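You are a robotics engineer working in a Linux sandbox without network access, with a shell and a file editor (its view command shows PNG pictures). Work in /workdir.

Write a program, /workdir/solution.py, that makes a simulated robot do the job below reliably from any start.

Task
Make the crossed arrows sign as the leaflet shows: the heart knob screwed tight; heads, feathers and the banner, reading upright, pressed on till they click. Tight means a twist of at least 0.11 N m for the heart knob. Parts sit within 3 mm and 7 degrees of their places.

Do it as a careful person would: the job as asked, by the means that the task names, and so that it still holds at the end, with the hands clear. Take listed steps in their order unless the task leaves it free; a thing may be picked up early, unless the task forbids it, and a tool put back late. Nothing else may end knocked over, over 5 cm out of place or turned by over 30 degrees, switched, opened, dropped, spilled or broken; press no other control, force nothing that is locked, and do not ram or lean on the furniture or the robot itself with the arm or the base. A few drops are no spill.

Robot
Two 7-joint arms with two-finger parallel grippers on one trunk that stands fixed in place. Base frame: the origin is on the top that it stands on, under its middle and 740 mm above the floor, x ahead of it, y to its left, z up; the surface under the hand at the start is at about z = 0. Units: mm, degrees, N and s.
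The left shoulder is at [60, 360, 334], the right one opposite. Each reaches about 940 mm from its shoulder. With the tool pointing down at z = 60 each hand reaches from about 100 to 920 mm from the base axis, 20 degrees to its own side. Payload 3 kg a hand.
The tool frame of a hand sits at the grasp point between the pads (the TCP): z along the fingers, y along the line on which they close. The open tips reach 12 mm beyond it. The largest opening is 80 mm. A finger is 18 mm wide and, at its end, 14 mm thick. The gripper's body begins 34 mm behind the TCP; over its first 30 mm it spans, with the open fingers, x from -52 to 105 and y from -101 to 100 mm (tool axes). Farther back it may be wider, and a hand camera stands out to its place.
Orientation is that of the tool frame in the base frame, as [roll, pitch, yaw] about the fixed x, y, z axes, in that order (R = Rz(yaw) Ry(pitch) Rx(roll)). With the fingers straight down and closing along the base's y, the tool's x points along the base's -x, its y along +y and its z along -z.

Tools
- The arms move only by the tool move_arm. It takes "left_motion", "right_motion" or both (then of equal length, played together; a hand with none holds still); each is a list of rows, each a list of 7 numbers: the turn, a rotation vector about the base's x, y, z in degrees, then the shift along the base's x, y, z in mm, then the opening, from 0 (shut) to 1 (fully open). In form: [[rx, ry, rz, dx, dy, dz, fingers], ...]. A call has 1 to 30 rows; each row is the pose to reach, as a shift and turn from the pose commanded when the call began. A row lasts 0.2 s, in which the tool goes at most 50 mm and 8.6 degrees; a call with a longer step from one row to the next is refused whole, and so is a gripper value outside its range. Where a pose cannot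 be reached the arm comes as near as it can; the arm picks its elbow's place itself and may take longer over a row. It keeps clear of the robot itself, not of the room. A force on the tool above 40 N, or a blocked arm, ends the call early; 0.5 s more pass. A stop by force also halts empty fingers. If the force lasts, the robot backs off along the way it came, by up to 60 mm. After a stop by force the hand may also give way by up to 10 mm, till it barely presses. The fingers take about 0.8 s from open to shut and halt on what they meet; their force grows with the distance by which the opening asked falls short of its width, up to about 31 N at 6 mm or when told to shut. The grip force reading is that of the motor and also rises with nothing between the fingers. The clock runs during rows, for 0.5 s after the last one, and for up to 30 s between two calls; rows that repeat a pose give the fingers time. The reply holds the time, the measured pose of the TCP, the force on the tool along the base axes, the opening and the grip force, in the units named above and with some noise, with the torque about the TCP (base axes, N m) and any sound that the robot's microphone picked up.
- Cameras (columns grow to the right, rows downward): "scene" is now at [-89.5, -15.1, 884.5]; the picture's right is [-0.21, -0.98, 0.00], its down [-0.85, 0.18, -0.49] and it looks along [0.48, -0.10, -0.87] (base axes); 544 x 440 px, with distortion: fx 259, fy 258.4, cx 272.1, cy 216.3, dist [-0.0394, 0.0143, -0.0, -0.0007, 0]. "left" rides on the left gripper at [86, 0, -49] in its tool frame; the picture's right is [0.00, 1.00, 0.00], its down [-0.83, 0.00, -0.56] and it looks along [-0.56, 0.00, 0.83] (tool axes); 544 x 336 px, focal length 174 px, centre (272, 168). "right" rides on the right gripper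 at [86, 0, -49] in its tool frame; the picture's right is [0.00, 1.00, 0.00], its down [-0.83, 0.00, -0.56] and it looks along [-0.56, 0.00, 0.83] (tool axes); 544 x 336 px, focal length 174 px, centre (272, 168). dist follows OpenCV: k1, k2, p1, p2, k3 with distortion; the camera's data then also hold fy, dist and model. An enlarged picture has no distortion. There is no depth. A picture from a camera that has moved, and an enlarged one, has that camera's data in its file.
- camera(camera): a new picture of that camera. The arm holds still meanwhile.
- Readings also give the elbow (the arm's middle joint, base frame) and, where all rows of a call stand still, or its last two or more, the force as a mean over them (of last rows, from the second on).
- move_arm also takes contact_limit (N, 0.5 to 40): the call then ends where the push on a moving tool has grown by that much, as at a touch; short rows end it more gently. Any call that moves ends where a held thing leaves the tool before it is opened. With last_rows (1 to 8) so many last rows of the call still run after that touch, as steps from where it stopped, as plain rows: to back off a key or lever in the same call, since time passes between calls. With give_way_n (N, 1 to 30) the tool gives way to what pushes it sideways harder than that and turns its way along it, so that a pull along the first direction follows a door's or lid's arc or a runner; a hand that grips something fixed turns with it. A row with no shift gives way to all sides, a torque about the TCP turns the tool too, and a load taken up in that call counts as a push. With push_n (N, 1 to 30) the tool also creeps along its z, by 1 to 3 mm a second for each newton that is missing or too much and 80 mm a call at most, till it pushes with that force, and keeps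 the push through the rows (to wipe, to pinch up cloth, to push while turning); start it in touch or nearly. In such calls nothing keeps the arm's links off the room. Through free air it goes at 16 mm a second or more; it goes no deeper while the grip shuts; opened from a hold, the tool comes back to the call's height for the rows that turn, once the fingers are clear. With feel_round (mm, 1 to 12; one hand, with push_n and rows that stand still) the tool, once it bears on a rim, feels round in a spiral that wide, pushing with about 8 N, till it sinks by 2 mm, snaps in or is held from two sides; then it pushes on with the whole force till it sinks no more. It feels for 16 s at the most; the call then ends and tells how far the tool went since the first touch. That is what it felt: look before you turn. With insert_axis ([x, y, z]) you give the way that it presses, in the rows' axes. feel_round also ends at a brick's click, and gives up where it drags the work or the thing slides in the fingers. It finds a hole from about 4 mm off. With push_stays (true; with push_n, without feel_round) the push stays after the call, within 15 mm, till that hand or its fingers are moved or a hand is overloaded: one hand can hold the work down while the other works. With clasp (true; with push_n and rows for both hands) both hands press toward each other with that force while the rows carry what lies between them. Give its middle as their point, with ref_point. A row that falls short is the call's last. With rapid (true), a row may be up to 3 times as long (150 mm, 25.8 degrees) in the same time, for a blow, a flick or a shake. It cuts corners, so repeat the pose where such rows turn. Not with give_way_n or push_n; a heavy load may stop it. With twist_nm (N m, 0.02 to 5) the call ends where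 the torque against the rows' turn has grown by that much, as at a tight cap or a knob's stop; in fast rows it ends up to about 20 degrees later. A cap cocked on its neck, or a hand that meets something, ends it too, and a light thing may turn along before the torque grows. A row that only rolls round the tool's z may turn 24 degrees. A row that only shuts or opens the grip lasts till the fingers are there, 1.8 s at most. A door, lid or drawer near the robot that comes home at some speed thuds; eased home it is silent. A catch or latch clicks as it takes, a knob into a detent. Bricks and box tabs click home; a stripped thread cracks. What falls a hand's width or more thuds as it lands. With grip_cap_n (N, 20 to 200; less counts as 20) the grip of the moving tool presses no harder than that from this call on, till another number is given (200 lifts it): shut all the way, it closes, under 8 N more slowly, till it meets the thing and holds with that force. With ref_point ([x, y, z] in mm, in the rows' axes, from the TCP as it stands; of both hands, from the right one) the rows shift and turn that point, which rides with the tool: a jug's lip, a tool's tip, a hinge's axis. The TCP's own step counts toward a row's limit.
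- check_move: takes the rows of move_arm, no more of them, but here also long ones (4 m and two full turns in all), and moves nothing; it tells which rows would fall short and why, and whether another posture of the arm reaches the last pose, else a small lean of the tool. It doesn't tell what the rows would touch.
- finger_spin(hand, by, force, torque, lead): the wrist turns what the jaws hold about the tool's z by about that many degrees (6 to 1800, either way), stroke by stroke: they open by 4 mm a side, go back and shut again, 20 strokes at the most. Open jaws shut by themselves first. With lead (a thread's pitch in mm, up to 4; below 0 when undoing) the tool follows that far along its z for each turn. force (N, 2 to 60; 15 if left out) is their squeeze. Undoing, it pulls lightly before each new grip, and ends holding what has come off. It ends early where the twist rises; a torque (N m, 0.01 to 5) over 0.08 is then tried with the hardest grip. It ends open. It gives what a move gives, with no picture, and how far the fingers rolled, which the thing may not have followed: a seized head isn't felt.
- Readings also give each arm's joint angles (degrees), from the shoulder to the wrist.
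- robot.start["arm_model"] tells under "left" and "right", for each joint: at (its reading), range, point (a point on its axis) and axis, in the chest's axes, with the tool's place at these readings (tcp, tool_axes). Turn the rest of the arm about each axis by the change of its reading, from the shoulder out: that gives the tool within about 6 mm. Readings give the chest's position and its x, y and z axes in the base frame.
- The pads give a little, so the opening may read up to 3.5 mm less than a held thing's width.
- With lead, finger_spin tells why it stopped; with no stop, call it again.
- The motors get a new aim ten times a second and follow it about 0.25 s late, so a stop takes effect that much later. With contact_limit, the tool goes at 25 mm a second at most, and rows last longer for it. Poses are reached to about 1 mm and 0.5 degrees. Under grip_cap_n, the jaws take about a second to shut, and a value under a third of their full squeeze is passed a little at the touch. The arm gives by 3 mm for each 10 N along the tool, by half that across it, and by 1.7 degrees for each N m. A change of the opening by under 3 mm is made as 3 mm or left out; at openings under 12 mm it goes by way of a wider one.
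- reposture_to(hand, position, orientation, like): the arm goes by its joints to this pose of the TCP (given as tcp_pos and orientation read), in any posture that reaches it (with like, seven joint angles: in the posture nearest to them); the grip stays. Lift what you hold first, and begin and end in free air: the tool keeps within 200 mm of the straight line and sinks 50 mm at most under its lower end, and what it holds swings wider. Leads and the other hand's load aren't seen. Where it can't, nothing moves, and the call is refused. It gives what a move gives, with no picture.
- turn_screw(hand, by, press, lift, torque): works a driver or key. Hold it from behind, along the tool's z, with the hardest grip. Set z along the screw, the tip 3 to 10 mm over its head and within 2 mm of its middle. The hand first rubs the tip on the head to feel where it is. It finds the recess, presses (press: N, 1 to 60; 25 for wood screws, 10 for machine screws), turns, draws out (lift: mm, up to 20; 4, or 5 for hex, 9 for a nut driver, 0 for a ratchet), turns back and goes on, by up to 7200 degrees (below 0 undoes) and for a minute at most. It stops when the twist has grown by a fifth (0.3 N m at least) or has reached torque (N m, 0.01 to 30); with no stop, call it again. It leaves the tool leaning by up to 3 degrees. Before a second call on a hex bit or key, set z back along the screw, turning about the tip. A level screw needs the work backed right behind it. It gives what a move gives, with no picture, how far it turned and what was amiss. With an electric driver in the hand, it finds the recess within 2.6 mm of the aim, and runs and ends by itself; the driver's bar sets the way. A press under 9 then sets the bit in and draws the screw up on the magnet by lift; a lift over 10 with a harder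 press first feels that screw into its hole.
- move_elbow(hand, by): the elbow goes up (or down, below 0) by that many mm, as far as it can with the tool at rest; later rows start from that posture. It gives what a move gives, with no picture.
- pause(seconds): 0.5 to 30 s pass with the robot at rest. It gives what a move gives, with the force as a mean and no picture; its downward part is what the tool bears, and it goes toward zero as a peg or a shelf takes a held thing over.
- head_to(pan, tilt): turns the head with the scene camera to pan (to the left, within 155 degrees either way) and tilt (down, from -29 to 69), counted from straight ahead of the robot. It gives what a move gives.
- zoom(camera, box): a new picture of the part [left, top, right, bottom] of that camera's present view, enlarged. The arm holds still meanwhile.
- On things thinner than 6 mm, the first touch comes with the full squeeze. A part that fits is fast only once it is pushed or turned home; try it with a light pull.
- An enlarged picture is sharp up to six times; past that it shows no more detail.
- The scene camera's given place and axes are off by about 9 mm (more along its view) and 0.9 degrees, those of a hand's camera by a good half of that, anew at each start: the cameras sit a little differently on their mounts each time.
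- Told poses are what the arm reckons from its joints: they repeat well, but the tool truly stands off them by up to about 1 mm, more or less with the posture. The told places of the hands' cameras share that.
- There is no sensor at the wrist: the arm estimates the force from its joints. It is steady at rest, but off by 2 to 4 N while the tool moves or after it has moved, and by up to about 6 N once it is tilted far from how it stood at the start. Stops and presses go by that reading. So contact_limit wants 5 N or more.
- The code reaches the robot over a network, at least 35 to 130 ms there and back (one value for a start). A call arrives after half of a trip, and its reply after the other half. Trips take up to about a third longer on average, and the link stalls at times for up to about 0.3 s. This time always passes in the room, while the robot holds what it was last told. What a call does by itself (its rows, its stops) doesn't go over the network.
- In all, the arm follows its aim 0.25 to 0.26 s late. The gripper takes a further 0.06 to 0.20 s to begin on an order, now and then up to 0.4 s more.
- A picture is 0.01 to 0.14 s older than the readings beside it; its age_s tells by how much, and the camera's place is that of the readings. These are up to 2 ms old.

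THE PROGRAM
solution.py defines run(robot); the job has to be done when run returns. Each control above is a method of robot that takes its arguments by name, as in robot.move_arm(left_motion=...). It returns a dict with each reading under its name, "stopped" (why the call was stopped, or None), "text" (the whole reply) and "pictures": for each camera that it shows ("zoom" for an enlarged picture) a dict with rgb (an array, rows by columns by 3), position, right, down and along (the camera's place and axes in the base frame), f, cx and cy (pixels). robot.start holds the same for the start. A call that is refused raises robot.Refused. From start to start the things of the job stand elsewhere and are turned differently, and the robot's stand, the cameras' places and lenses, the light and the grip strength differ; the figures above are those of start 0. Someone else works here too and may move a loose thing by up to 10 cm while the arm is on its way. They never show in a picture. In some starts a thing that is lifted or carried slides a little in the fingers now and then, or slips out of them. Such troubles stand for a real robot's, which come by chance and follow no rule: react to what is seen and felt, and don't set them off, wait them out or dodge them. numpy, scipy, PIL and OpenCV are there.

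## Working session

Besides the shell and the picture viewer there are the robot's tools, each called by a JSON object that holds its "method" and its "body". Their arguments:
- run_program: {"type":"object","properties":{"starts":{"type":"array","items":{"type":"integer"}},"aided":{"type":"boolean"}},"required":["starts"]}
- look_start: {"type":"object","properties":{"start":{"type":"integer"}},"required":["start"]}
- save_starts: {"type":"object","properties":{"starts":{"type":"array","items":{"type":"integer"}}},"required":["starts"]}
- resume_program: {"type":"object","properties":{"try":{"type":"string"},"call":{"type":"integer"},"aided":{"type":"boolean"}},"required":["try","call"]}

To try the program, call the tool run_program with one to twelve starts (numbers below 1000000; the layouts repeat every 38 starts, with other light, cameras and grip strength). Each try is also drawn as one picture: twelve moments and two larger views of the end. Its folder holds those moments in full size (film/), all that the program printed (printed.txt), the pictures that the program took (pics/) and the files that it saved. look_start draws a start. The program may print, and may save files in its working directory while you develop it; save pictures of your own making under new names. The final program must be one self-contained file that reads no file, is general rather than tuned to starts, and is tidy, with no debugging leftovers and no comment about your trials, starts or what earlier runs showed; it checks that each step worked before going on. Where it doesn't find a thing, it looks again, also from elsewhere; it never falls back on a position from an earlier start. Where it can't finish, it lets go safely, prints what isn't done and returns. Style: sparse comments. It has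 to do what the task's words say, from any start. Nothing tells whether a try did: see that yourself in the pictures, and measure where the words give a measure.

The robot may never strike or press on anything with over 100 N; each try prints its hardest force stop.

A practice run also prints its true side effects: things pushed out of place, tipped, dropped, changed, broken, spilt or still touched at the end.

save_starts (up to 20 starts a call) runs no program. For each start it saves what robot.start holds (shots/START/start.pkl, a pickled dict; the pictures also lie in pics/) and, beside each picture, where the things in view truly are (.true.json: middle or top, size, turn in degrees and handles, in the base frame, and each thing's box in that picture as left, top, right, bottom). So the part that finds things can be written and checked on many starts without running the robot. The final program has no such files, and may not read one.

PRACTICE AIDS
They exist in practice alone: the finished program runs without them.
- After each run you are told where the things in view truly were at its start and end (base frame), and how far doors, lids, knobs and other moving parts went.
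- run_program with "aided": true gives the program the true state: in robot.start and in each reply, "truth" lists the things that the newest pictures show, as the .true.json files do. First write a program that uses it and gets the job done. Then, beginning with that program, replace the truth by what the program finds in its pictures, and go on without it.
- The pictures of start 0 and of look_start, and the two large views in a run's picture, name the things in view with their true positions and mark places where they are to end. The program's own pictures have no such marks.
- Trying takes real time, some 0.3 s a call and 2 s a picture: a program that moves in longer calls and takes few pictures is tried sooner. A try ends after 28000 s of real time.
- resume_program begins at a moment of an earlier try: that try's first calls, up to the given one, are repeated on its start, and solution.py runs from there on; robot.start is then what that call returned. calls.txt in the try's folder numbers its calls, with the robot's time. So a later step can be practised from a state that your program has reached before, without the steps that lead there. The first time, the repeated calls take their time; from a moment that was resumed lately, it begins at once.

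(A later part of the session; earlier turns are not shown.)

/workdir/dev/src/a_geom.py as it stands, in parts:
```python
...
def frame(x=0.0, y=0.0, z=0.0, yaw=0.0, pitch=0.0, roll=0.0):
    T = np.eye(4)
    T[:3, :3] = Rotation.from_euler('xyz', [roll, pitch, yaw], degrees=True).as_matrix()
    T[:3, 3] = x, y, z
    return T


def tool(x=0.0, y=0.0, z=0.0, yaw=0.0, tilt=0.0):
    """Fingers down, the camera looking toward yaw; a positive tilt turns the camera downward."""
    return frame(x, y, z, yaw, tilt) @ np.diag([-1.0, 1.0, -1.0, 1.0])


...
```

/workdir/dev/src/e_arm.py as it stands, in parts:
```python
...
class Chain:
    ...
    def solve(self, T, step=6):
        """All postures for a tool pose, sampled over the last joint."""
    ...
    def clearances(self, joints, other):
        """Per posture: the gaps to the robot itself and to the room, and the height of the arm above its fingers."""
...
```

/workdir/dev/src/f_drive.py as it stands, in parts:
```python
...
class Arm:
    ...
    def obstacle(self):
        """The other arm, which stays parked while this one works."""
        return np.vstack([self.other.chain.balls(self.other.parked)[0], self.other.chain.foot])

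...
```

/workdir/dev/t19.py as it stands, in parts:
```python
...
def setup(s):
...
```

```bash
cd /workdir/dev; cat > t42.py <<'E'
from t19 import *
b,T=setup(3); a=b.arms[0]
# least radius with own>3, by height, tilt and yaw relative to radial
for bearing in (-50,0,40):
  print('bearing',bearing)
  for tilt in (0,30,-20,-30):
    out=[]
    for z in (16,30,45,70,105):
        best=[]
        for yaw in range(0,360,30):
            for r in range(116,260,6):
                P=frame(*a.base,yaw=bearing)@tool(r,0,z,yaw,tilt); q=a.chain.solve(P)
                if len(q) and (a.chain.clearances(q,a.obstacle())[0]>3).any(): break
            best.append(r)
        out.append(best)
    out=np.array(out); k=np.argsort(out[0])[:4]
    print('  tilt',tilt,' | '.join('yaw %d: %s'%(30*j,' '.join(map(str,out[:,j]))) for j in k))
E
python3 t42.py
```

```text
bearing -50
  tilt 0 yaw 210: 152 146 152 152 200 | yaw 150: 152 146 152 152 200 | yaw 180: 158 152 158 158 200 | yaw 120: 182 182 182 182 200
  tilt 30 yaw 30: 158 158 152 158 164 | yaw 330: 158 158 158 158 158 | yaw 300: 158 158 158 164 188 | yaw 0: 170 164 164 152 152
  tilt -20 yaw 150: 128 134 134 134 122 | yaw 180: 134 134 134 134 128 | yaw 210: 134 134 134 134 128 | yaw 120: 164 164 164 170 164
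  tilt -30 yaw 180: 122 122 122 182 176 | yaw 150: 128 128 122 122 176 | yaw 210: 128 128 128 158 170 | yaw 120: 158 152 152 158 188
bearing 0
  tilt 0 yaw 210: 158 158 158 158 200 | yaw 150: 158 152 158 158 200 | yaw 180: 164 158 164 164 200 | yaw 120: 188 188 188 194 200
  tilt 30 yaw 30: 164 164 158 176 182 | yaw 330: 170 164 164 158 164 | yaw 300: 170 170 164 170 188 | yaw 0: 176 170 170 158 170
  tilt -20 yaw 180: 140 140 140 140 218 | yaw 210: 140 140 140 140 134 | yaw 150: 140 140 140 140 128 | yaw 120: 170 170 170 176 170
  tilt -30 yaw 180: 128 128 134 182 176 | yaw 210: 128 128 134 188 188 | yaw 150: 128 128 128 170 176 | yaw 120: 164 164 164 164 188
bearing 40
  tilt 0 yaw 150: 158 158 158 158 200 | yaw 180: 164 164 164 170 200 | yaw 210: 164 158 164 164 200 | yaw 120: 194 194 194 194 200
  tilt 30 yaw 30: 170 170 164 158 164 | yaw 330: 170 170 164 158 158 | yaw 60: 176 176 170 176 194 | yaw 0: 176 176 170 164 152
  tilt -20 yaw 210: 140 140 146 146 134 | yaw 150: 140 140 140 140 134 | yaw 180: 146 146 146 146 218 | yaw 120: 182 176 176 182 176
  tilt -30 yaw 150: 128 128 134 170 176 | yaw 180: 134 134 134 182 176 | yaw 210: 134 134 134 158 170 | yaw 120: 170 170 170 170 194
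```

```bash
cd /workdir; ls; ls dev dev/src runs; wc -l dev/src/*.py; cat dev/mk.sh; cat dev/x8.py
```

```text
__pycache__
dev
pics
runs
shots
solution.py
start0
dev:
cl.py
dbg.py
fv.py
geo.py
kin0.py
lib0.py
m0.png
m1.png
m2.png
m2.py
m3.png
m3.py
mk.sh
mont.py
pk.py
pre0.py
replay.py
src
survey.py
t1.py
t10.py
t11.py
t12.py
t13.py
t14.py
t15.py
t16.py
t17.py
t18.py
t19.py
t2.py
t20.py
t21.py
t22.py
t23.py
t24.py
t25.py
t26.py
t27.py
t28.py
t29.py
t3.py
t30.py
t31.py
t32.py
t33.py
t34.py
t35.py
t36.py
t37.py
t38.py
t39.py
t4.py
t40.py
t41.py
t42.py
t5.py
t6.py
t7.py
t8.py
t9.py
tr.sh
v.png
v2.png
vis.py
x1.py
x2.py
x3.py
x4.py
x5.py
x6.py
x7.py
x8.py
x9.py

dev/src:
a_geom.py
b_shapes.py
c_fit.py
d_find.py
e_arm.py
f_drive.py
g_look.py
h_job.py

runs:
002_start1
004_start0
005_start0
006_start8
007_start0
008_start0
009_start0
010_start0
011_start0
012_start0
013_start0
014_start16
015_start111
015_start41
015_start49
015_start56
015_start62
015_start72
016_start36
016_start41
017_start0
018_start18
018_start2
018_start20
018_start27
018_start3
018_start30
018_start32
018_start7
019_start0
020_start0
021_start0
021_start7
022_start0
023_start0
024_start0
025_start0
026_start0
027_start0
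027_start18
027_start22
027_start3
028_start0
028_start18
028_start22
028_start3
029_start123
029_start161
029_start199
029_start47
029_start85
029_start9
030_start38
030_start44
030_start45
030_start52
030_start60
030_start65
030_start66
030_start79
replay
   93 dev/src/a_geom.py
  110 dev/src/b_shapes.py
  147 dev/src/c_fit.py
  128 dev/src/d_find.py
  159 dev/src/e_arm.py
  312 dev/src/f_drive.py
  273 dev/src/g_look.py
  547 dev/src/h_job.py
 1769 total
#!/bin/bash
# mk.sh tail.py : solution.py = src + debug hooks + tail
cd /workdir; cat dev/src/[a-z]_*.py dev/dbg.py "$1" > solution.py; python3 -m py_compile solution.py
import sys as _sys, io as _io
def run(robot):
    robot=Spy(robot); b=Job(robot); out=_sys.stdout; buf=_io.StringIO(); _sys.stdout=buf; t0=_tm.process_time()
    try: b.work()
    except Exception: _tb.print_exc(limit=-4,file=buf)
    _sys.stdout=out; open('trace.txt','w').write(buf.getvalue()); print('left',[p.name for p in b.parts if not p.done],'setbacks',buf.getvalue().count('Setback'),'calls',robot.n,'cpu %.0f'%(_tm.process_time()-t0))
    dump()
```

```bash
cd /workdir; cat dev/src/a_geom.py dev/src/b_shapes.py dev/src/e_arm.py
```

```text
"""Assembles the crossed arrows sign. Units: mm, degrees, N. Poses are 4x4 matrices in the base frame."""
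import itertools
from collections import Counter, namedtuple

import cv2
import numpy as np
from numpy.linalg import inv, norm
from scipy import ndimage, optimize
from scipy.spatial.transform import Rotation


class Trouble(Exception):
    """A step did not work out."""


Grip = namedtuple('Grip', 'pose width tilt mounts')


# ---------------------------------------------------------------- poses

def frame(x=0.0, y=0.0, z=0.0, yaw=0.0, pitch=0.0, roll=0.0):
    T = np.eye(4)
    T[:3, :3] = Rotation.from_euler('xyz', [roll, pitch, yaw], degrees=True).as_matrix()
    T[:3, 3] = x, y, z
    return T


def tool(x=0.0, y=0.0, z=0.0, yaw=0.0, tilt=0.0):
    """Fingers down, the camera looking toward yaw; a positive tilt turns the camera downward."""
    return frame(x, y, z, yaw, tilt) @ np.diag([-1.0, 1.0, -1.0, 1.0])


def twist(d):
    T = np.eye(4)
    T[:3, :3] = Rotation.from_rotvec(d[3:], degrees=True).as_matrix()
    T[:3, 3] = d[:3]
    return T


def untwist(T):
    return np.r_[T[:3, 3], Rotation.from_matrix(T[:3, :3]).as_rotvec(degrees=True)]


def apply(T, points):
    return np.asarray(points, float) @ T[:3, :3].T + T[:3, 3]


def raised(T, dz):
    return frame(z=dz) @ T


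def at_height(T, z):
    return raised(T, z - T[2, 3])


def heading(T):
    return np.degrees(np.arctan2(T[1, 0], T[0, 0]))


def flat(T, z=0.0):
    return frame(*T[:2, 3], z, heading(T))


def lean(T):
    return np.degrees(np.arccos(np.clip(T[2, 2], -1, 1)))


def wrap(angle):
    return (angle + 180) % 360 - 180


def apart(A, B):
    d = untwist(inv(A) @ B)
    return norm(d[:3]), norm(d[3:])


def unit(v):
    return v / np.maximum(norm(v, axis=-1, keepdims=True), 1e-9)


def arc(x, y, r, a0=0, a1=360, n=16):
    a = np.radians(np.linspace(a0, a1, n, endpoint=a1 - a0 < 360))
    return np.c_[x + r * np.cos(a), y + r * np.sin(a)]


def box(x0, x1, y0, y1):
    return np.array([(x0, y0), (x1, y0), (x1, y1), (x0, y1)], float)


def mirrored(half):
    return np.array(list(half) + [(x, -y) for x, y in half[::-1] if y], float)


# ---------------------------------------------------------------- shapes

class Shape:
    """Upright slabs with holes, tapered pegs and painted lines; gives edge samples and a solid test."""
    CELL = 0.4

    def __init__(self, slabs, holes=(), pegs=(), lines=(), step=1.5):
        self.slabs, self.holes, self.pegs, self.step = slabs, holes, pegs, step
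        outline = np.vstack([poly for poly, _, _ in slabs])
        self.low, self.high = outline.min(0) - 2, outline.max(0) + 2
        self.radius = norm(outline, axis=1).max()
        size = np.ceil((self.high - self.low) / self.CELL).astype(int)
        self.top = np.full(size[::-1], -1.0, np.float32)
        self.bottom = np.full(size[::-1], 99.0, np.float32)
        for poly, z0, z1 in slabs:
            mask = np.zeros(size[::-1], np.uint8)
            cv2.fillPoly(mask, [np.int32(((poly - self.low) / self.CELL - 0.5) * 16)], 1, shift=4)
            self.top[mask > 0] = np.maximum(self.top[mask > 0], z1)
            self.bottom[mask > 0] = np.minimum(self.bottom[mask > 0], z0)
        y, x = (np.indices(self.top.shape) + 0.5) * self.CELL + self.low[::-1, None, None]
        for px, py, _, z1, r, tip, taper in pegs:
            d = np.hypot(x - px, y - py)
            self.top = np.where(d < r + 0.2, z1 - taper * np.clip((d - tip) / (r - tip), 0, 1), self.top)
        self.top, self.bottom = ndimage.minimum_filter(self.top, 3), ndimage.maximum_filter(self.bottom, 3)
        self.height = float(self.top.max())
        segments = []
        for poly, z0, z1 in slabs:
            for a, b, c in zip(np.roll(poly, 1, 0), poly, np.roll(poly, -1, 0)):
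                segments += [((*b, z), (*c, z)) for z in (z0, z1)]
                if unit(b - a) @ unit(c - b) < 0.6:
                    segments.append(((*b, z0), (*b, z1)))
        rings = list(holes)
        for px, py, z0, z1, r, tip, _ in pegs:
            rings += [(px, py, z0, r), (px, py, z1, tip)]
        self.points, self.tangents = self.sample([*segments, *lines])
        self.slab_edges = len(self.sample(segments)[0])
        for px, py, z, r in rings:
            ring = np.c_[arc(0, 0, 1, n=int(6 + 5 * r)), np.zeros(int(6 + 5 * r))]
            self.points = np.vstack([self.points, ring * r + (px, py, z)])
            self.tangents = np.vstack([self.tangents, np.cross([0, 0, 1], ring)])
        self.corners = np.vstack([np.c_[poly, np.full(len(poly), z)] for poly, *zs in slabs for z in zs])

    def sample(self, segments, step=None):
        points, tangents = [], []
        for a, b in np.array(segments, float):
            n = max(1, round(norm(b - a) / (step or self.step)))
            points.append(a + np.outer((np.arange(n) + 0.5) / n, b - a))
            tangents.append(np.tile(unit(b - a), (n, 1)))
        return np.vstack(points), np.vstack(tangents)

    def edges(self, eye):
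        """Edge samples as seen from eye (own frame), with the flanks of the pegs."""
        flanks = []
        for px, py, z0, z1, r, tip, taper in self.pegs:
            toward = np.r_[eye[:2] - (px, py), 0]
            if norm(toward) > 0.4 * abs(eye[2] - z1):
                for side in np.outer([1, -1], np.cross([0, 0, 1], unit(toward))):
                    flanks.append((side * r + (px, py, z0), side * r + (px, py, z1 - taper)))
        if not flanks:
            return self.points, self.tangents
        points, tangents = self.sample(flanks, 0.8)
        return np.vstack([self.points, points]), np.vstack([self.tangents, tangents])

    def cells(self, points):
        cell = np.floor((points[..., :2] - self.low) / self.CELL).astype(int)
        return cell[..., 1].clip(0, self.top.shape[0] - 1), cell[..., 0].clip(0, self.top.shape[1] - 1)

    def height_at(self, points):
        return self.top[self.cells(points)]

    def contains(self, points):
        cells = self.cells(points)
        return (points[..., 2] < self.top[cells] - 0.25) & (points[..., 2] > self.bottom[cells] + 0.25)


def feather_outline():
    notches = [(x - 10.5 * k, y) for k in range(5) for x, y in ((19.3, 22), (20.9, 18.3), (17.5, 18.3), (13.5, 22))]
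    return mirrored([(38, 8), (24, 22), *notches, (-38, 22), (-24, 0)])


def heart_outline(x=11.57, y=7.43, r=13.43, tip=-24.08):
    first = np.degrees(np.arctan2(tip - y, -x) + np.arccos(r / np.hypot(x, y - tip)))
    lobe = arc(x, y, r, first, np.degrees(np.arccos(-x / r)), 24)
    return np.vstack([[(0, tip)], lobe, lobe[-2::-1] * (-1, 1)])


def shaft_shape(lap_low, lap_high):
    slabs = [(box(-100, -8.45, -7.9, 7.9), 0, 14), (box(8.45, 100, -7.9, 7.9), 0, 14), (box(-8.45, 8.45, -7.9, 7.9), lap_low, lap_high)]
    stripes = [((x, -8, 14), (x, 8, 14)) for x in (-43.9, -40.25, -36.9, -33.25)]
    pegs = [(x, 0, 14, 23.2, 2.5, 1, 2.5) for x in (-92, -62, 78, 91)]
    return Shape(slabs, [(0, 0, lap_high, 3.55)], pegs, stripes)


def sign_shape():
    guides = apply(frame(yaw=45), [(x, y, 0) for x in (-36, 36) for y in (-11.6, 11.6)])
    pegs = [(x, y, 18, 27, 3, 1.2, 2.5) for x, y, _ in guides]
    pegs += [(x, -92, 18, 27, 2.5, 1, 2.5) for x in (-30, 30)] + [(0, 0, 18, 41, 3, 2.25, 1)]
    planks = [((-w, y + d, 18), (w, y + d, 18))
              for y, w in ((-70.5, 92), (-23.5, 112), (23.5, 112), (70.5, 92)) for d in (-0.66, 0.66)]
    return Shape([(arc(0, 0, 120, n=180), 0, 15.6), (arc(0, 0, 118.7, n=180), 15.6, 18)], (), pegs, planks, 4)


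SIGN = sign_shape()
SHAFTS = shaft_shape(0, 7), shaft_shape(7, 14)
HEAD = Shape([(mirrored([(29, 0), (-15, 22), (-29, 22), (-25, 0)]), 0, 10)], [(x, 0, 10, 3.1) for x in (-17.5, -4.5)])
FEATHER = Shape([(feather_outline(), 0, 10)], [(x, 0, 10, 3.1) for x in (-7, 23)])
BANNER = Shape([(mirrored([(36.3, 0), (40, 14), (-40, 14), (-36.3, 0)]), 0, 10)], [(x, 0, 10, 3.1) for x in (-30, 30)])
KNOB = Shape([(heart_outline(), 12, 26), (arc(0, 0, 12, n=40), 0, 12)])


# ---------------------------------------------------------------- arms

LINKS = [(0, 333, 0), (0, 0, -90), (0, 316, 90), (82.5, 0, 90), (-82.5, 384, -90), (0, 0, 90), (88, 0, 90)]
SENSE = {'right': np.array([1, 1, 1, -1, 1, -1, 1]), 'left': np.array([-1, 1, -1, -1, -1, -1, -1])}
ZERO = {'right': np.array([0, 0, 0, 0, 0, 180, 45]), 'left': np.array([0, 0, 0, 0, 0, 180, -45])}
# Spheres that cover an arm: link (7 is the tool, 8 its fingers, 9 its load), centre, radius.
BALLS = np.array([
    (0, -1, -30, 0, 56), (0, -2, -76, -14, 53), (0, -9, -9, -109, 54), (0, -1, -2, -171, 57),
    (1, -4, 0, 31, 58), (1, 2, -8, 80, 48), (1, 0, -110, 0, 56), (1, 0, -170, 0, 56),
    (2, 0, 0, -60, 52), (2, 0, 0, -100, 58), (2, 80, 60, 0, 52), (2, 86, 21, 3, 57),
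    (3, 0, 0, 20, 52), (3, 0, 0, 65, 55), (3, -80, 95, 0, 54), (3, -80, 62, -5, 50),
    (4, -2, -3, -219, 54), (4, -1, 44, -180, 41), (4, 0, 77, -128, 29), (4, -2, 78, -76, 38), (4, -3, 77, -3, 47), (4, -2, 45, -1, 49),
    (5, 2, 1, 3, 48), (5, 86, 38, 0, 41), (5, 87, -14, -1, 44), (6, 3, -1, 75, 47), (6, 35, 33, 83, 20),
    (7, 0, -79, -50, 27), (7, 2, -76, -101, 26), (7, 2, 80, -53, 26), (7, 2, 81, -97, 24),
    *[(7, 0, y, z, 22) for y in (-42, 0, 42) for z in (-56, -95)],
    (7, 91, 0, -72, 24), (7, 55, 0, -85, 18), (7, -33, -2, -58, 25),
    *[(8, 0, y, z, 12) for y in (-36, 36) for z in (1, -22)], *[(9, 0, 0, 0, 0)] * 3], float)
BALL_LINK = BALLS[:, 0].astype(int)
MAST = np.array([(0, 0, 15, 52), (35, 0, 40, 36), (35, 0, 90, 36), *[(5 - 0.13 * z, 0, z, 38) for z in range(100, 950, 50)]])


def gaps(a, b):
    """The least gap between two sets of spheres, for each posture."""
    return (norm(a[..., :, None, :3] - b[..., None, :, :3], axis=-1) - a[..., :, None, 3] - b[..., None, :, 3]).min((-1, -2))


class Room:
    """The bare table, the walls, and the foot of the leaflets that lean toward the one ahead. Unseen, they count as near."""
    CELL, LEFT = 4.0, 620
    GRID = lattice((-40, -1000), (800, 640), CELL)

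    def __init__(self):
        self.table = np.zeros(self.GRID.shape[:2], bool)
        self.wall, self.foot = 670.0, np.full(self.GRID.shape[1], 450.0)

    def cells(self, x, y):
        return tuple(np.round((value - first) / self.CELL).astype(int).clip(0, size - 1)
                     for value, first, size in zip((x, y), self.GRID[0, 0], self.table.shape))

    def bare(self, points):
        return self.table[self.cells(points[..., 0], points[..., 1])]

    def survey(self, views, doubt=30):
        self.table = sample(views, self.GRID)[0][..., TABLE] > 0.5
        far = (ndimage.binary_opening(self.table, np.ones((4, 4))) * self.GRID[..., 0]).max(0)
        if (far > 400).any():
            wall = np.percentile(far[far > 400], 85)
            far = ndimage.median_filter(np.where(far > 400, far, wall), 13)
            self.wall, self.foot = wall - doubt - 10, ndimage.minimum_filter(far, int(2 * doubt / self.CELL)) - doubt

    def update(self, view):
        """Takes in a calibrated picture: the foot gives way as far as bare table is seen."""
        found, seen = sample([view], self.GRID, 0.5)
        self.table[seen] = found[seen, TABLE] > 0.5
        beyond = self.GRID[..., 0] > self.foot
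        self.foot += self.CELL * (np.cumprod(~beyond | (seen & self.table), 0) * beyond).sum(0)
        self.wall = max(self.wall, ndimage.minimum_filter(self.foot, 25).max() - 10)

    def clearance(self, balls):
        x, y, z, r = np.moveaxis(balls, -1, 0)
        gap = np.minimum(self.wall - x, self.LEFT - y)
        for side in (0, -10, 10, -20, 20, -35, 35, -55, 55):
            ramp = np.maximum(0.81 * (self.foot[self.cells(x, y + side)[1]] - x) + 0.58 * z, z - 275)
            gap = np.minimum(gap, np.hypot(np.maximum(ramp, 0), side) if side else ramp)
        return (gap - r).min(-1)


class Chain:
    """Kinematics and clearances of one arm."""

    def __init__(self, side, start, room):
        model, chest = start['arm_model'][side], np.array(start['chest position'], float)
        self.side, self.room = side, room
        self.shoulder = np.array(model['point'][0]) + chest
        self.low, self.high = np.array(model['range'], float).T
        self.flange = np.eye(4)
        tcp = np.eye(4)
        tcp[:3, :3], tcp[:3, 3] = np.transpose(model['tool_axes']), np.array(model['tcp']) + chest
        self.flange = inv(self.frames(model['at'])[0, 6]) @ tcp
        foot = [(0, 1, 0, 71), (6, 7, 59, 67), (5, 6, 122, 69), (-78, 0, 46, 69), (-50, 56, 0, 43), (-52, -50, -2, 38)]
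        self.foot = np.array(foot) + (*self.shoulder[:2], 0, 0)
        self.spheres = BALLS[:, 1:].copy()

    def load(self, shape=None, in_hand=None):
        self.spheres[-3:] = 0
        if shape:
            reach = np.array([shape.low[0] + 16, 0, shape.high[0] - 16])
            self.spheres[-3:] = np.c_[apply(in_hand, np.c_[reach, [0] * 3, [7] * 3]), [shape.high[1] + 4] * 3]

    def frames(self, joints):
        q = np.radians(np.atleast_2d(joints) * SENSE[self.side] + ZERO[self.side])
        T, out = frame(*self.shoulder[:2], self.shoulder[2] - LINKS[0][1]), []
        for angle, (a, d, alpha) in zip(q.T, LINKS):
            turn = np.tile(frame(z=d), (len(q), 1, 1))
            turn[:, 0, 0] = turn[:, 1, 1] = np.cos(angle)
            turn[:, 1, 0], turn[:, 0, 1] = np.sin(angle), -np.sin(angle)
            T = T @ frame(a, roll=alpha) @ turn
            out.append(T)
        return np.stack(out + [T @ self.flange], 1)

    def solve(self, T, step=6):
        """All postures for a tool pose, sampled over the last joint."""
        x7, y7, z7, p7 = (T @ inv(self.flange))[:3].T
        outward = p7 - self.shoulder
        q7 = np.radians(wrap(np.degrees(np.arctan2(-outward @ y7, outward @ x7)) + np.arange(0, 360, step)))
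        x6 = np.outer(np.cos(q7), x7) - np.outer(np.sin(q7), y7)
        z6 = np.outer(np.sin(q7), x7) + np.outer(np.cos(q7), y7)
        reach = p7 - 88 * x6 - self.shoulder
        L, v = norm(reach, axis=1), unit(reach)
        a, b, da, db = np.hypot(316, 82.5), np.hypot(384, 82.5), np.arctan2(82.5, 316), np.arctan2(82.5, 384)
        found = []
        with np.errstate(invalid='ignore', divide='ignore'):
            q4 = np.arccos((a * a + b * b - L * L) / (2 * a * b)) - np.pi - da - db
            g = np.arccos((b * b + L * L - a * a) / (2 * b * L)) + db
            vx, vz = (v * x6).sum(1), v @ z7
            for wrist in (1, -1):
                t = np.arctan2(vx, vz) + wrist * np.arccos(np.cos(g) / np.hypot(vx, vz))
                z5 = np.cos(t)[:, None] * z7 + np.sin(t)[:, None] * x6
                x4 = unit(z5 * np.cos(g)[:, None] - v)
                q5 = np.arctan2((z6 * x4).sum(1), (z6 * np.cross(x4, z5)).sum(1))
                x3 = x4 * np.cos(q4)[:, None] - z5 * np.sin(q4)[:, None]
                z3 = x4 * np.sin(q4)[:, None] + z5 * np.cos(q4)[:, None]
                for shoulder in (1, -1):
                    q1 = np.arctan2(shoulder * z3[:, 1], shoulder * z3[:, 0])
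                    q2 = shoulder * np.arccos(z3[:, 2].clip(-1, 1))
                    z2 = np.c_[-np.sin(q1), np.cos(q1), 0 * q1]
                    q3 = np.arctan2((x3 * z2).sum(1), (x3 * np.cross(z2, z3)).sum(1))
                    found.append(np.c_[q1, q2, q3, q4, q5, (np.pi - t + 0.5) % (2 * np.pi) - 0.5, q7])
        q = (np.degrees(np.vstack(found)) - ZERO[self.side]) * SENSE[self.side]
        return q[((q > self.low + 1) & (q < self.high - 1)).all(1)]

    def balls(self, joints):
        F = self.frames(joints)[:, np.minimum(BALL_LINK, 7)]
        centres = np.einsum('nkij,kj->nki', F[..., :3, :3], self.spheres[:, :3]) + F[..., :3, 3]
        return np.concatenate([centres, np.broadcast_to(self.spheres[:, 3:], centres.shape[:2] + (1,))], -1)

    def clearances(self, joints, other):
        """Per posture: the gaps to the robot itself and to the room, and the height of the arm above its fingers."""
        balls = self.balls(joints)
        outer, body = balls[:, BALL_LINK >= 2], balls[:, (BALL_LINK >= 2) & (BALL_LINK < 9)]
        outer[:, -3:, 2] = outer[:, -3:, 2].clip(70)
        own = np.min([gaps(body, np.vstack([self.foot, other])) - 27, gaps(body, MAST) + 10,
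                      gaps(balls[:, 17:-3], balls[:, :8]) - 27, gaps(balls[:, BALL_LINK >= 7], balls[:, 14:22]),
                      gaps(balls[:, -3:], np.vstack([self.foot, MAST])) - 10], 0)
        height = (balls[..., 2] - balls[..., 3])[:, (BALL_LINK >= 2) & (BALL_LINK < 8)].min(1)
        return own, self.room.clearance(outer), height

    def strain(self, joints, other):
        """How awkward each posture is; infinite where it collides."""
        own, room, height = self.clearances(joints, other)
        room = np.minimum(room, height + 4)
        slack = np.minimum(joints - self.low, self.high - joints)
        cost = (np.maximum(0, 1 - slack / 20) ** 2).sum(1) * 3 + ((joints[:, [2, 4]] / 90) ** 2).sum(1) * 0.5
        cost += np.maximum(0, 1 - own / 25) ** 2 * 4 + 0.8 * np.maximum(0, 6 - own) + np.maximum(0, 1 - room / 30) ** 2 * 4
        cost += np.maximum(0, 1 - joints[:, 3] / 50) ** 2 * 10
        cost += 3 * np.clip((160 - gaps(self.balls(joints)[:, 16:25], other)) / 40, 0, 1)
        return np.where((own > -2) & (room > 8), cost, np.inf)
```

```bash
cd /workdir; cat dev/src/f_drive.py
```

```text
GIVE = 0.3  # mm for each newton along the tool


def strides(a, b):
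    """The largest change of a joint between each posture of a and each of b."""
    return np.abs(a[:, None] - np.atleast_2d(b)).max(2)


def between(A, B, share):
    T = A @ twist(untwist(inv(A) @ B) * share)
    T[:3, 3] = A[:3, 3] + share * (B[:3, 3] - A[:3, 3])
    return T


class Arm:
    """Moves one arm and takes its pictures. pose is where the hand is, aim where it was last told to be."""

    def __init__(self, robot, side, room, home):
        self.robot, self.side, self.home, self.other = robot, side, home, None
        self.chain = Chain(side, robot.start, room)
        self.base = self.chain.shoulder[:2]
        self.mount, self.calibrated, self.handicap = np.eye(4), False, 2.0
        self.opening, self.clicks = 80.0, 0
        self.dice, self.refused = np.random.default_rng(0), np.zeros((0, 7))
        self.read(robot.start)
        self.aim, self.parked, self.table, self.lens = self.pose, self.joints, None, None

    def read(self, reply):
        self.pose = frame(*reply[self.side + '_tcp_pos'], *reply[self.side + '_orientation'][::-1])
        self.joints = np.array(reply[self.side + '_joint angles'], float)
        self.force = np.array(reply[self.side + '_wrist_force'], float)
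        self.moment = np.array(reply[self.side + '_moment'], float)
        self.width = reply[self.side + '_width']

    def call(self, name, aim, **arguments):
        """Makes a call that is meant to end at aim; returns why it was stopped, if it was."""
        reply = getattr(self.robot, name)(**arguments)
        self.read(reply)
        self.other.read(reply)
        self.clicks += any(sound in str(reply.get('heard')) for sound in ('snap', 'click'))
        aim = at_height(aim, self.pose[2, 3])
        self.aim = raised(aim if max(apart(aim, self.pose)) < 1.3 else self.pose, -GIVE * self.force[2] * (self.force[2] > 6))
        return reply['stopped']

    def rest(self, seconds=0.5):
        self.call('pause', self.aim, seconds=seconds)

    # Postures.

    def obstacle(self):
        """The other arm, which stays parked while this one works."""
        return np.vstack([self.other.chain.balls(self.other.parked)[0], self.other.chain.foot])

    def postures(self, T, near=None, stride=None):
        joints = self.chain.solve(T, 6 if near is None else min(6, stride / 6))
        joints = joints[(strides(joints, self.refused) > 6).all(1)]
        if near is not None:
            joints = joints[(strides(joints, near) < stride).any(1)]
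        cost = self.chain.strain(joints, self.obstacle()) if len(joints) else np.zeros(0)
        return joints[cost < np.inf], cost[cost < np.inf]

    def thread(self, poses, start=None, stride=42):
        """The easiest run of postures through the poses, and its cost; infinite if there is none."""
        layers, before, total = [], start, np.zeros(1)
        for T in poses:
            joints, strain = self.postures(T, before, stride)
            if not len(joints):
                return np.inf, None
            step = np.zeros((len(joints), 1)) if before is None else strides(joints, before) / stride
            sums = np.where(step < 1, total + step ** 2, np.inf)
            layers.append((joints, sums.argmin(1)))
            before, total = joints, sums.min(1) + strain
        run, index = [], total.argmin()
        for joints, parents in layers[::-1]:
            run.insert(0, joints[index])
            index = parents[index]
        return total.min() / len(poses), run

    def ease(self, *poses):
        return self.thread(poses)[0]

    def course(self, first, last, start=None):
        """The easiest postures along the first poses, a level arc round the arm's base, and the last poses."""
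        A, B = first[-1], last[0]
        ends = np.array([A[:2, 3], B[:2, 3]]) - self.base
        radii, bearings = norm(ends, axis=1), np.degrees(np.arctan2(ends[:, 1], ends[:, 0]))
        turn, best = heading(B @ inv(A)), (np.inf, None)
        for middle, spin in itertools.product((radii.mean(), 320, 420), (turn, turn - np.copysign(360, turn))):
            length = np.abs(radii - middle).sum() + np.radians(np.ptp(bearings)) * middle
            shares = np.linspace(0, 1, int(max(length / 35, abs(spin) / 15)) + 2)[1:-1]
            way = [frame(yaw=spin * t) @ A for t in shares]
            for T, t in zip(way, shares):
                radius = np.interp(t, (0, 0.35, 0.65, 1), (radii[0], middle, middle, radii[1]))
                T[:3, 3] = apply(frame(*self.base, yaw=np.interp(t, (0, 1), bearings)), (radius, 0, max(A[2, 3], B[2, 3])))
            cost, run = self.thread([*first, *way, *last], start)
            best = min(best, (cost + len(way) / 25, run), key=lambda option: option[0])
            if best[0] < 2:
                break
        return best

    # Straight moves of the tool.

    def rows(self, poses):
        turns = Rotation.from_matrix([T[:3, :3] @ self.aim[:3, :3].T for T in poses]).as_rotvec(degrees=True)
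        for before, turn in zip(turns, turns[1:]):
            turn[:] = min(turn, turn - 360 * unit(turn), key=lambda option: norm(option - before))
        shifts = [T[:3, 3] - self.aim[:3, 3] for T in poses]
        return {self.side + '_motion': np.c_[turns, shifts, np.full(len(poses), self.opening / 80)].tolist()}

    def steps(self, way, speed, spin):
        """Cuts a way into calls, each a list of poses that starts and ends gently."""
        way = [self.aim, *way]
        marks = np.cumsum([0] + [max(mm / speed, degrees / spin, 1e-6) for mm, degrees in map(apart, way, way[1:])])
        cuts, calls = np.linspace(0, marks[-1], int(marks[-1] // 20) + 2), []
        for a, b in zip(cuts, cuts[1:]):
            pace = np.r_[0.5, np.ones(int(b - a)), 0.5] if b - a > 1 else np.ones(1)
            index = np.interp(a + (b - a) * np.cumsum(pace) / pace.sum(), marks, np.arange(len(way)))
            calls.append([between(way[int(i)], way[int(i) + 1], i % 1) for i in index.clip(0, len(way) - 1 - 1e-9)])
        return calls

    def can_follow(self, *way):
        try:
            return 'would fall short' not in self.robot.check_move(**self.rows(way))['text']
        except self.robot.Refused:
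            return False

    def glide(self, *way, speed=30.0, **options):
        """Follows straight lines through the poses, speed mm to a row; returns why it was stopped, if it was."""
        if self.can_follow(*way):
            for poses in self.steps(way, speed, 7):
                stopped = self.call('move_arm', poses[-1], **self.rows(poses), **options)
                if stopped:
                    return stopped
            if 'push_n' in options or max(apart(self.aim, way[-1])) < 3.5:
                return None
            way = way[-1:]
        return self.inch(way, min(3 * speed, 20), options.get('contact_limit', np.inf))

    def inch(self, way, size, contact_limit=np.inf):
        """Follows a way by short joint moves, in postures that the arm would not pick itself."""
        poses, force = sum(self.steps(way, size, size / 2), []), self.force[2]
        for _ in range(8):
            try:
                for like in self.thread(poses, self.joints, 6 + 0.7 * size)[1] or ():
                    stopped = self.reposture(poses[0], like)
                    if stopped or self.force[2] - force > contact_limit:
                        return stopped or 'touch'
                    poses.pop(0)
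            except self.robot.Refused:
                continue
            break
        if poses:
            raise Trouble(f'the {self.side} arm cannot move that way')

    def go(self, *way, speed=30.0):
        """A move through free air that has to arrive."""
        stopped = self.glide(*way, speed=speed)
        if not stopped and max(apart(self.pose, way[-1])) > 1.3:
            stopped = self.glide(way[-1], speed=speed)
        if stopped or max(apart(self.pose, way[-1])) > 2:
            raise Trouble(f'the {self.side} hand did not arrive ({stopped or "out of reach"})')

    def lower(self, goal, speed=1.0):
        """Creeps to the pose; returns how far above it the hand met something."""
        if self.glide(goal, speed=speed, contact_limit=8) and self.force[2] < 6:
            self.glide(goal, speed=speed, contact_limit=8)
        return self.pose[2, 3] - goal[2, 3]

    def push(self, force, seconds=2.0):
        if self.can_follow(raised(self.aim, -GIVE * force)):
            return self.call('move_arm', self.aim, **self.rows([self.aim] * int(5 * seconds)), push_n=force)
        for _ in range(4):
            if self.force[2] < force - 3:
                self.inch([raised(self.aim, GIVE * (self.force[2] - force))], 4)

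    def unload(self):
        """Eases off a push, so that the hand stays where it is when it lets go."""
        for _ in range(2):
            if self.force[2] > 6:
                self.glide(at_height(self.aim, self.pose[2, 3]), speed=2)

    def grip(self, opening):
        self.opening = float(np.clip(opening, 0, 80))
        self.call('move_arm', self.aim, **self.rows([self.aim] * 2))

    # Moves by the joints.

    def reposture(self, T, like):
        angles = Rotation.from_matrix(T[:3, :3]).as_euler('xyz', degrees=True)
        try:
            return self.call('reposture_to', T, hand=self.side, position=T[:3, 3].tolist(), orientation=angles.tolist(), like=like.tolist())
        except self.robot.Refused:
            self.refused = np.vstack([self.refused[-60:], like])
            raise

    def route(self, goal, margin):
        """Postures to pass through so that straight joint moves stay clear; None if none are found."""
        start, other = self.joints, self.obstacle()
        least = np.minimum((margin, 15, 115), np.min(self.chain.clearances(np.array([start, goal]), other), 1) - 2)

        def clear(a, b):
            joints = np.linspace(a, b, int(np.abs(b - a).max() / 4) + 3)
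            return (self.chain.frames(joints)[:, 7, 2, 3].min() > 88
                    and (np.min(self.chain.clearances(joints, other), 1) > least).all())

        if clear(start, goal):
            return [goal]
        for scatter, count in itertools.product((15, 30, 50), (1, 2)):
            middles = np.linspace(start, goal, count + 2)[1:-1]
            vias = (middles + self.dice.normal(0, scatter, (60, 1, 7))).clip(self.chain.low + 5, self.chain.high - 5)
            for via in sorted(vias, key=lambda via: norm(via - middles)):
                if all(map(clear, [start, *via], [*via, goal])):
                    return [*via, goal]
        return None

    def swing(self, goal):
        """A straight joint move, in pieces along which the tool strays little."""
        path = self.chain.frames(np.linspace(self.joints, goal, 11))[:, 7]
        ends = path[[0, -1], :3, 3]
        stray = norm(path[:, :3, 3] - np.linspace(*ends, 11), axis=1).max()
        if stray > 150 or path[:, 2, 3].min() < ends[:, 2].min() - 35:
            self.swing((self.joints + goal) / 2)
            return self.swing(goal)
        stopped = self.reposture(path[-1], goal)
        if stopped:
            raise Trouble(f'the {self.side} arm was stopped ({stopped})')

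    def travel(self, goal, like=None):
        """Takes the empty hand to a pose in free air by its joints, in an easy posture."""
        if self.pose[2, 3] < 95:
            self.go(at_height(self.pose, 100))
        joints, cost = self.postures(goal)
        cost = cost + norm(joints - self.joints, axis=1) / 200 if like is None else norm(joints - like, axis=1) / 20 + cost / 4
        for margin in (10, 20, 35, 10, 20):
            if not np.isfinite(cost).any():
                break
            choice = joints[cost.argmin()]
            cost[norm(joints - choice, axis=1) < 1.2 * margin] = np.inf
            try:
                for posture in self.route(choice, margin) or ():
                    self.swing(posture)
            except self.robot.Refused:
                continue
            if max(apart(self.pose, goal)) < 5:
                return
        raise Trouble(f'the {self.side} arm found no way')

    def carry(self, *last):
        """Takes the load, low and level, to the first of these poses, in a posture that suits the others."""
        mm, degrees = apart(self.pose, last[0])
        if mm < 40 and degrees < 20 and self.can_follow(*last):
            return self.go(last[0])
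        for _ in range(6):
            run = self.course([self.pose], last, self.joints)[1]
            if run is None:
                break
            run = run[1:len(run) - len(last) + 1]
            try:
                while run:
                    count = next((n for n in range(min(len(run), 8), 1, -1) if self.keeps_level(run[n - 1])), 1)
                    self.swing_level(run[count - 1])
                    run = run[count:]
                return
            except self.robot.Refused:
                continue
        raise Trouble(f'the {self.side} arm found no level way')

    def keeps_level(self, goal):
        joints = np.linspace(self.joints, goal, 15)
        path = self.chain.frames(joints)[:, 7]
        sag = path[:, 2, 3] - path[[0, -1], 2, 3].min()
        clear = np.min(self.chain.clearances(joints, self.obstacle())) > 8
        return clear and -3 < sag.min() and sag.max() < 20 and np.ptp(path[:, 2, 2]) < 0.002

    def swing_level(self, goal):
        if np.abs(goal - self.joints).max() > 13 and not self.keeps_level(goal):
            middle = (self.joints + goal) / 2
            joints = self.chain.solve(between(self.pose, self.chain.frames(goal)[0, 7], 0.5), 1)
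            joints = joints[strides(joints, middle)[:, 0] < 0.3 * np.abs(goal - self.joints).max()]
            if len(joints):
                self.swing_level(joints[norm(joints - middle, axis=1).argmin()])
                return self.swing_level(goal)
        self.swing(goal)

    def park(self):
        if max(apart(self.pose, self.home)) > 10:
            self.travel(self.home)
        self.parked = self.joints

    def picture(self, points=None):
        """The hand camera's whole picture, or the enlarged part of it that holds these points."""
        hand = (self.pose, self.width)
        if points is None:
            self.lens = View(self.robot.camera(camera=self.side)['pictures'][self.side], self.table, self.mount, hand)
            self.lens_offset, self.table = inv(self.pose) @ self.lens.told, self.lens.table
            if self.calibrated:
                self.chain.room.update(self.lens)
            return self.lens
        self.lens.told = self.pose @ self.lens_offset
        self.lens.place(self.mount)
        return View(enlarged(self.robot, self.side, self.lens, points), self.table, self.mount, hand)


def enlarged(robot, camera, whole, points):
    pixels = whole.project(np.asarray(points, float)).clip(0, whole.size)
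    low, high = pixels.min(0), pixels.max(0)
    half = whole.size / 2 * np.clip(((high - low + 8) / whole.size).max(), 1 / 6, 1)
    middle = ((low + high) / 2).clip(half, whole.size - half)
    corners = np.r_[np.floor(middle - half), np.ceil(middle + half)].clip(0, np.tile(whole.size, 2))
    return robot.zoom(camera=camera, box=[int(c) for c in corners])['pictures']['zoom']
```

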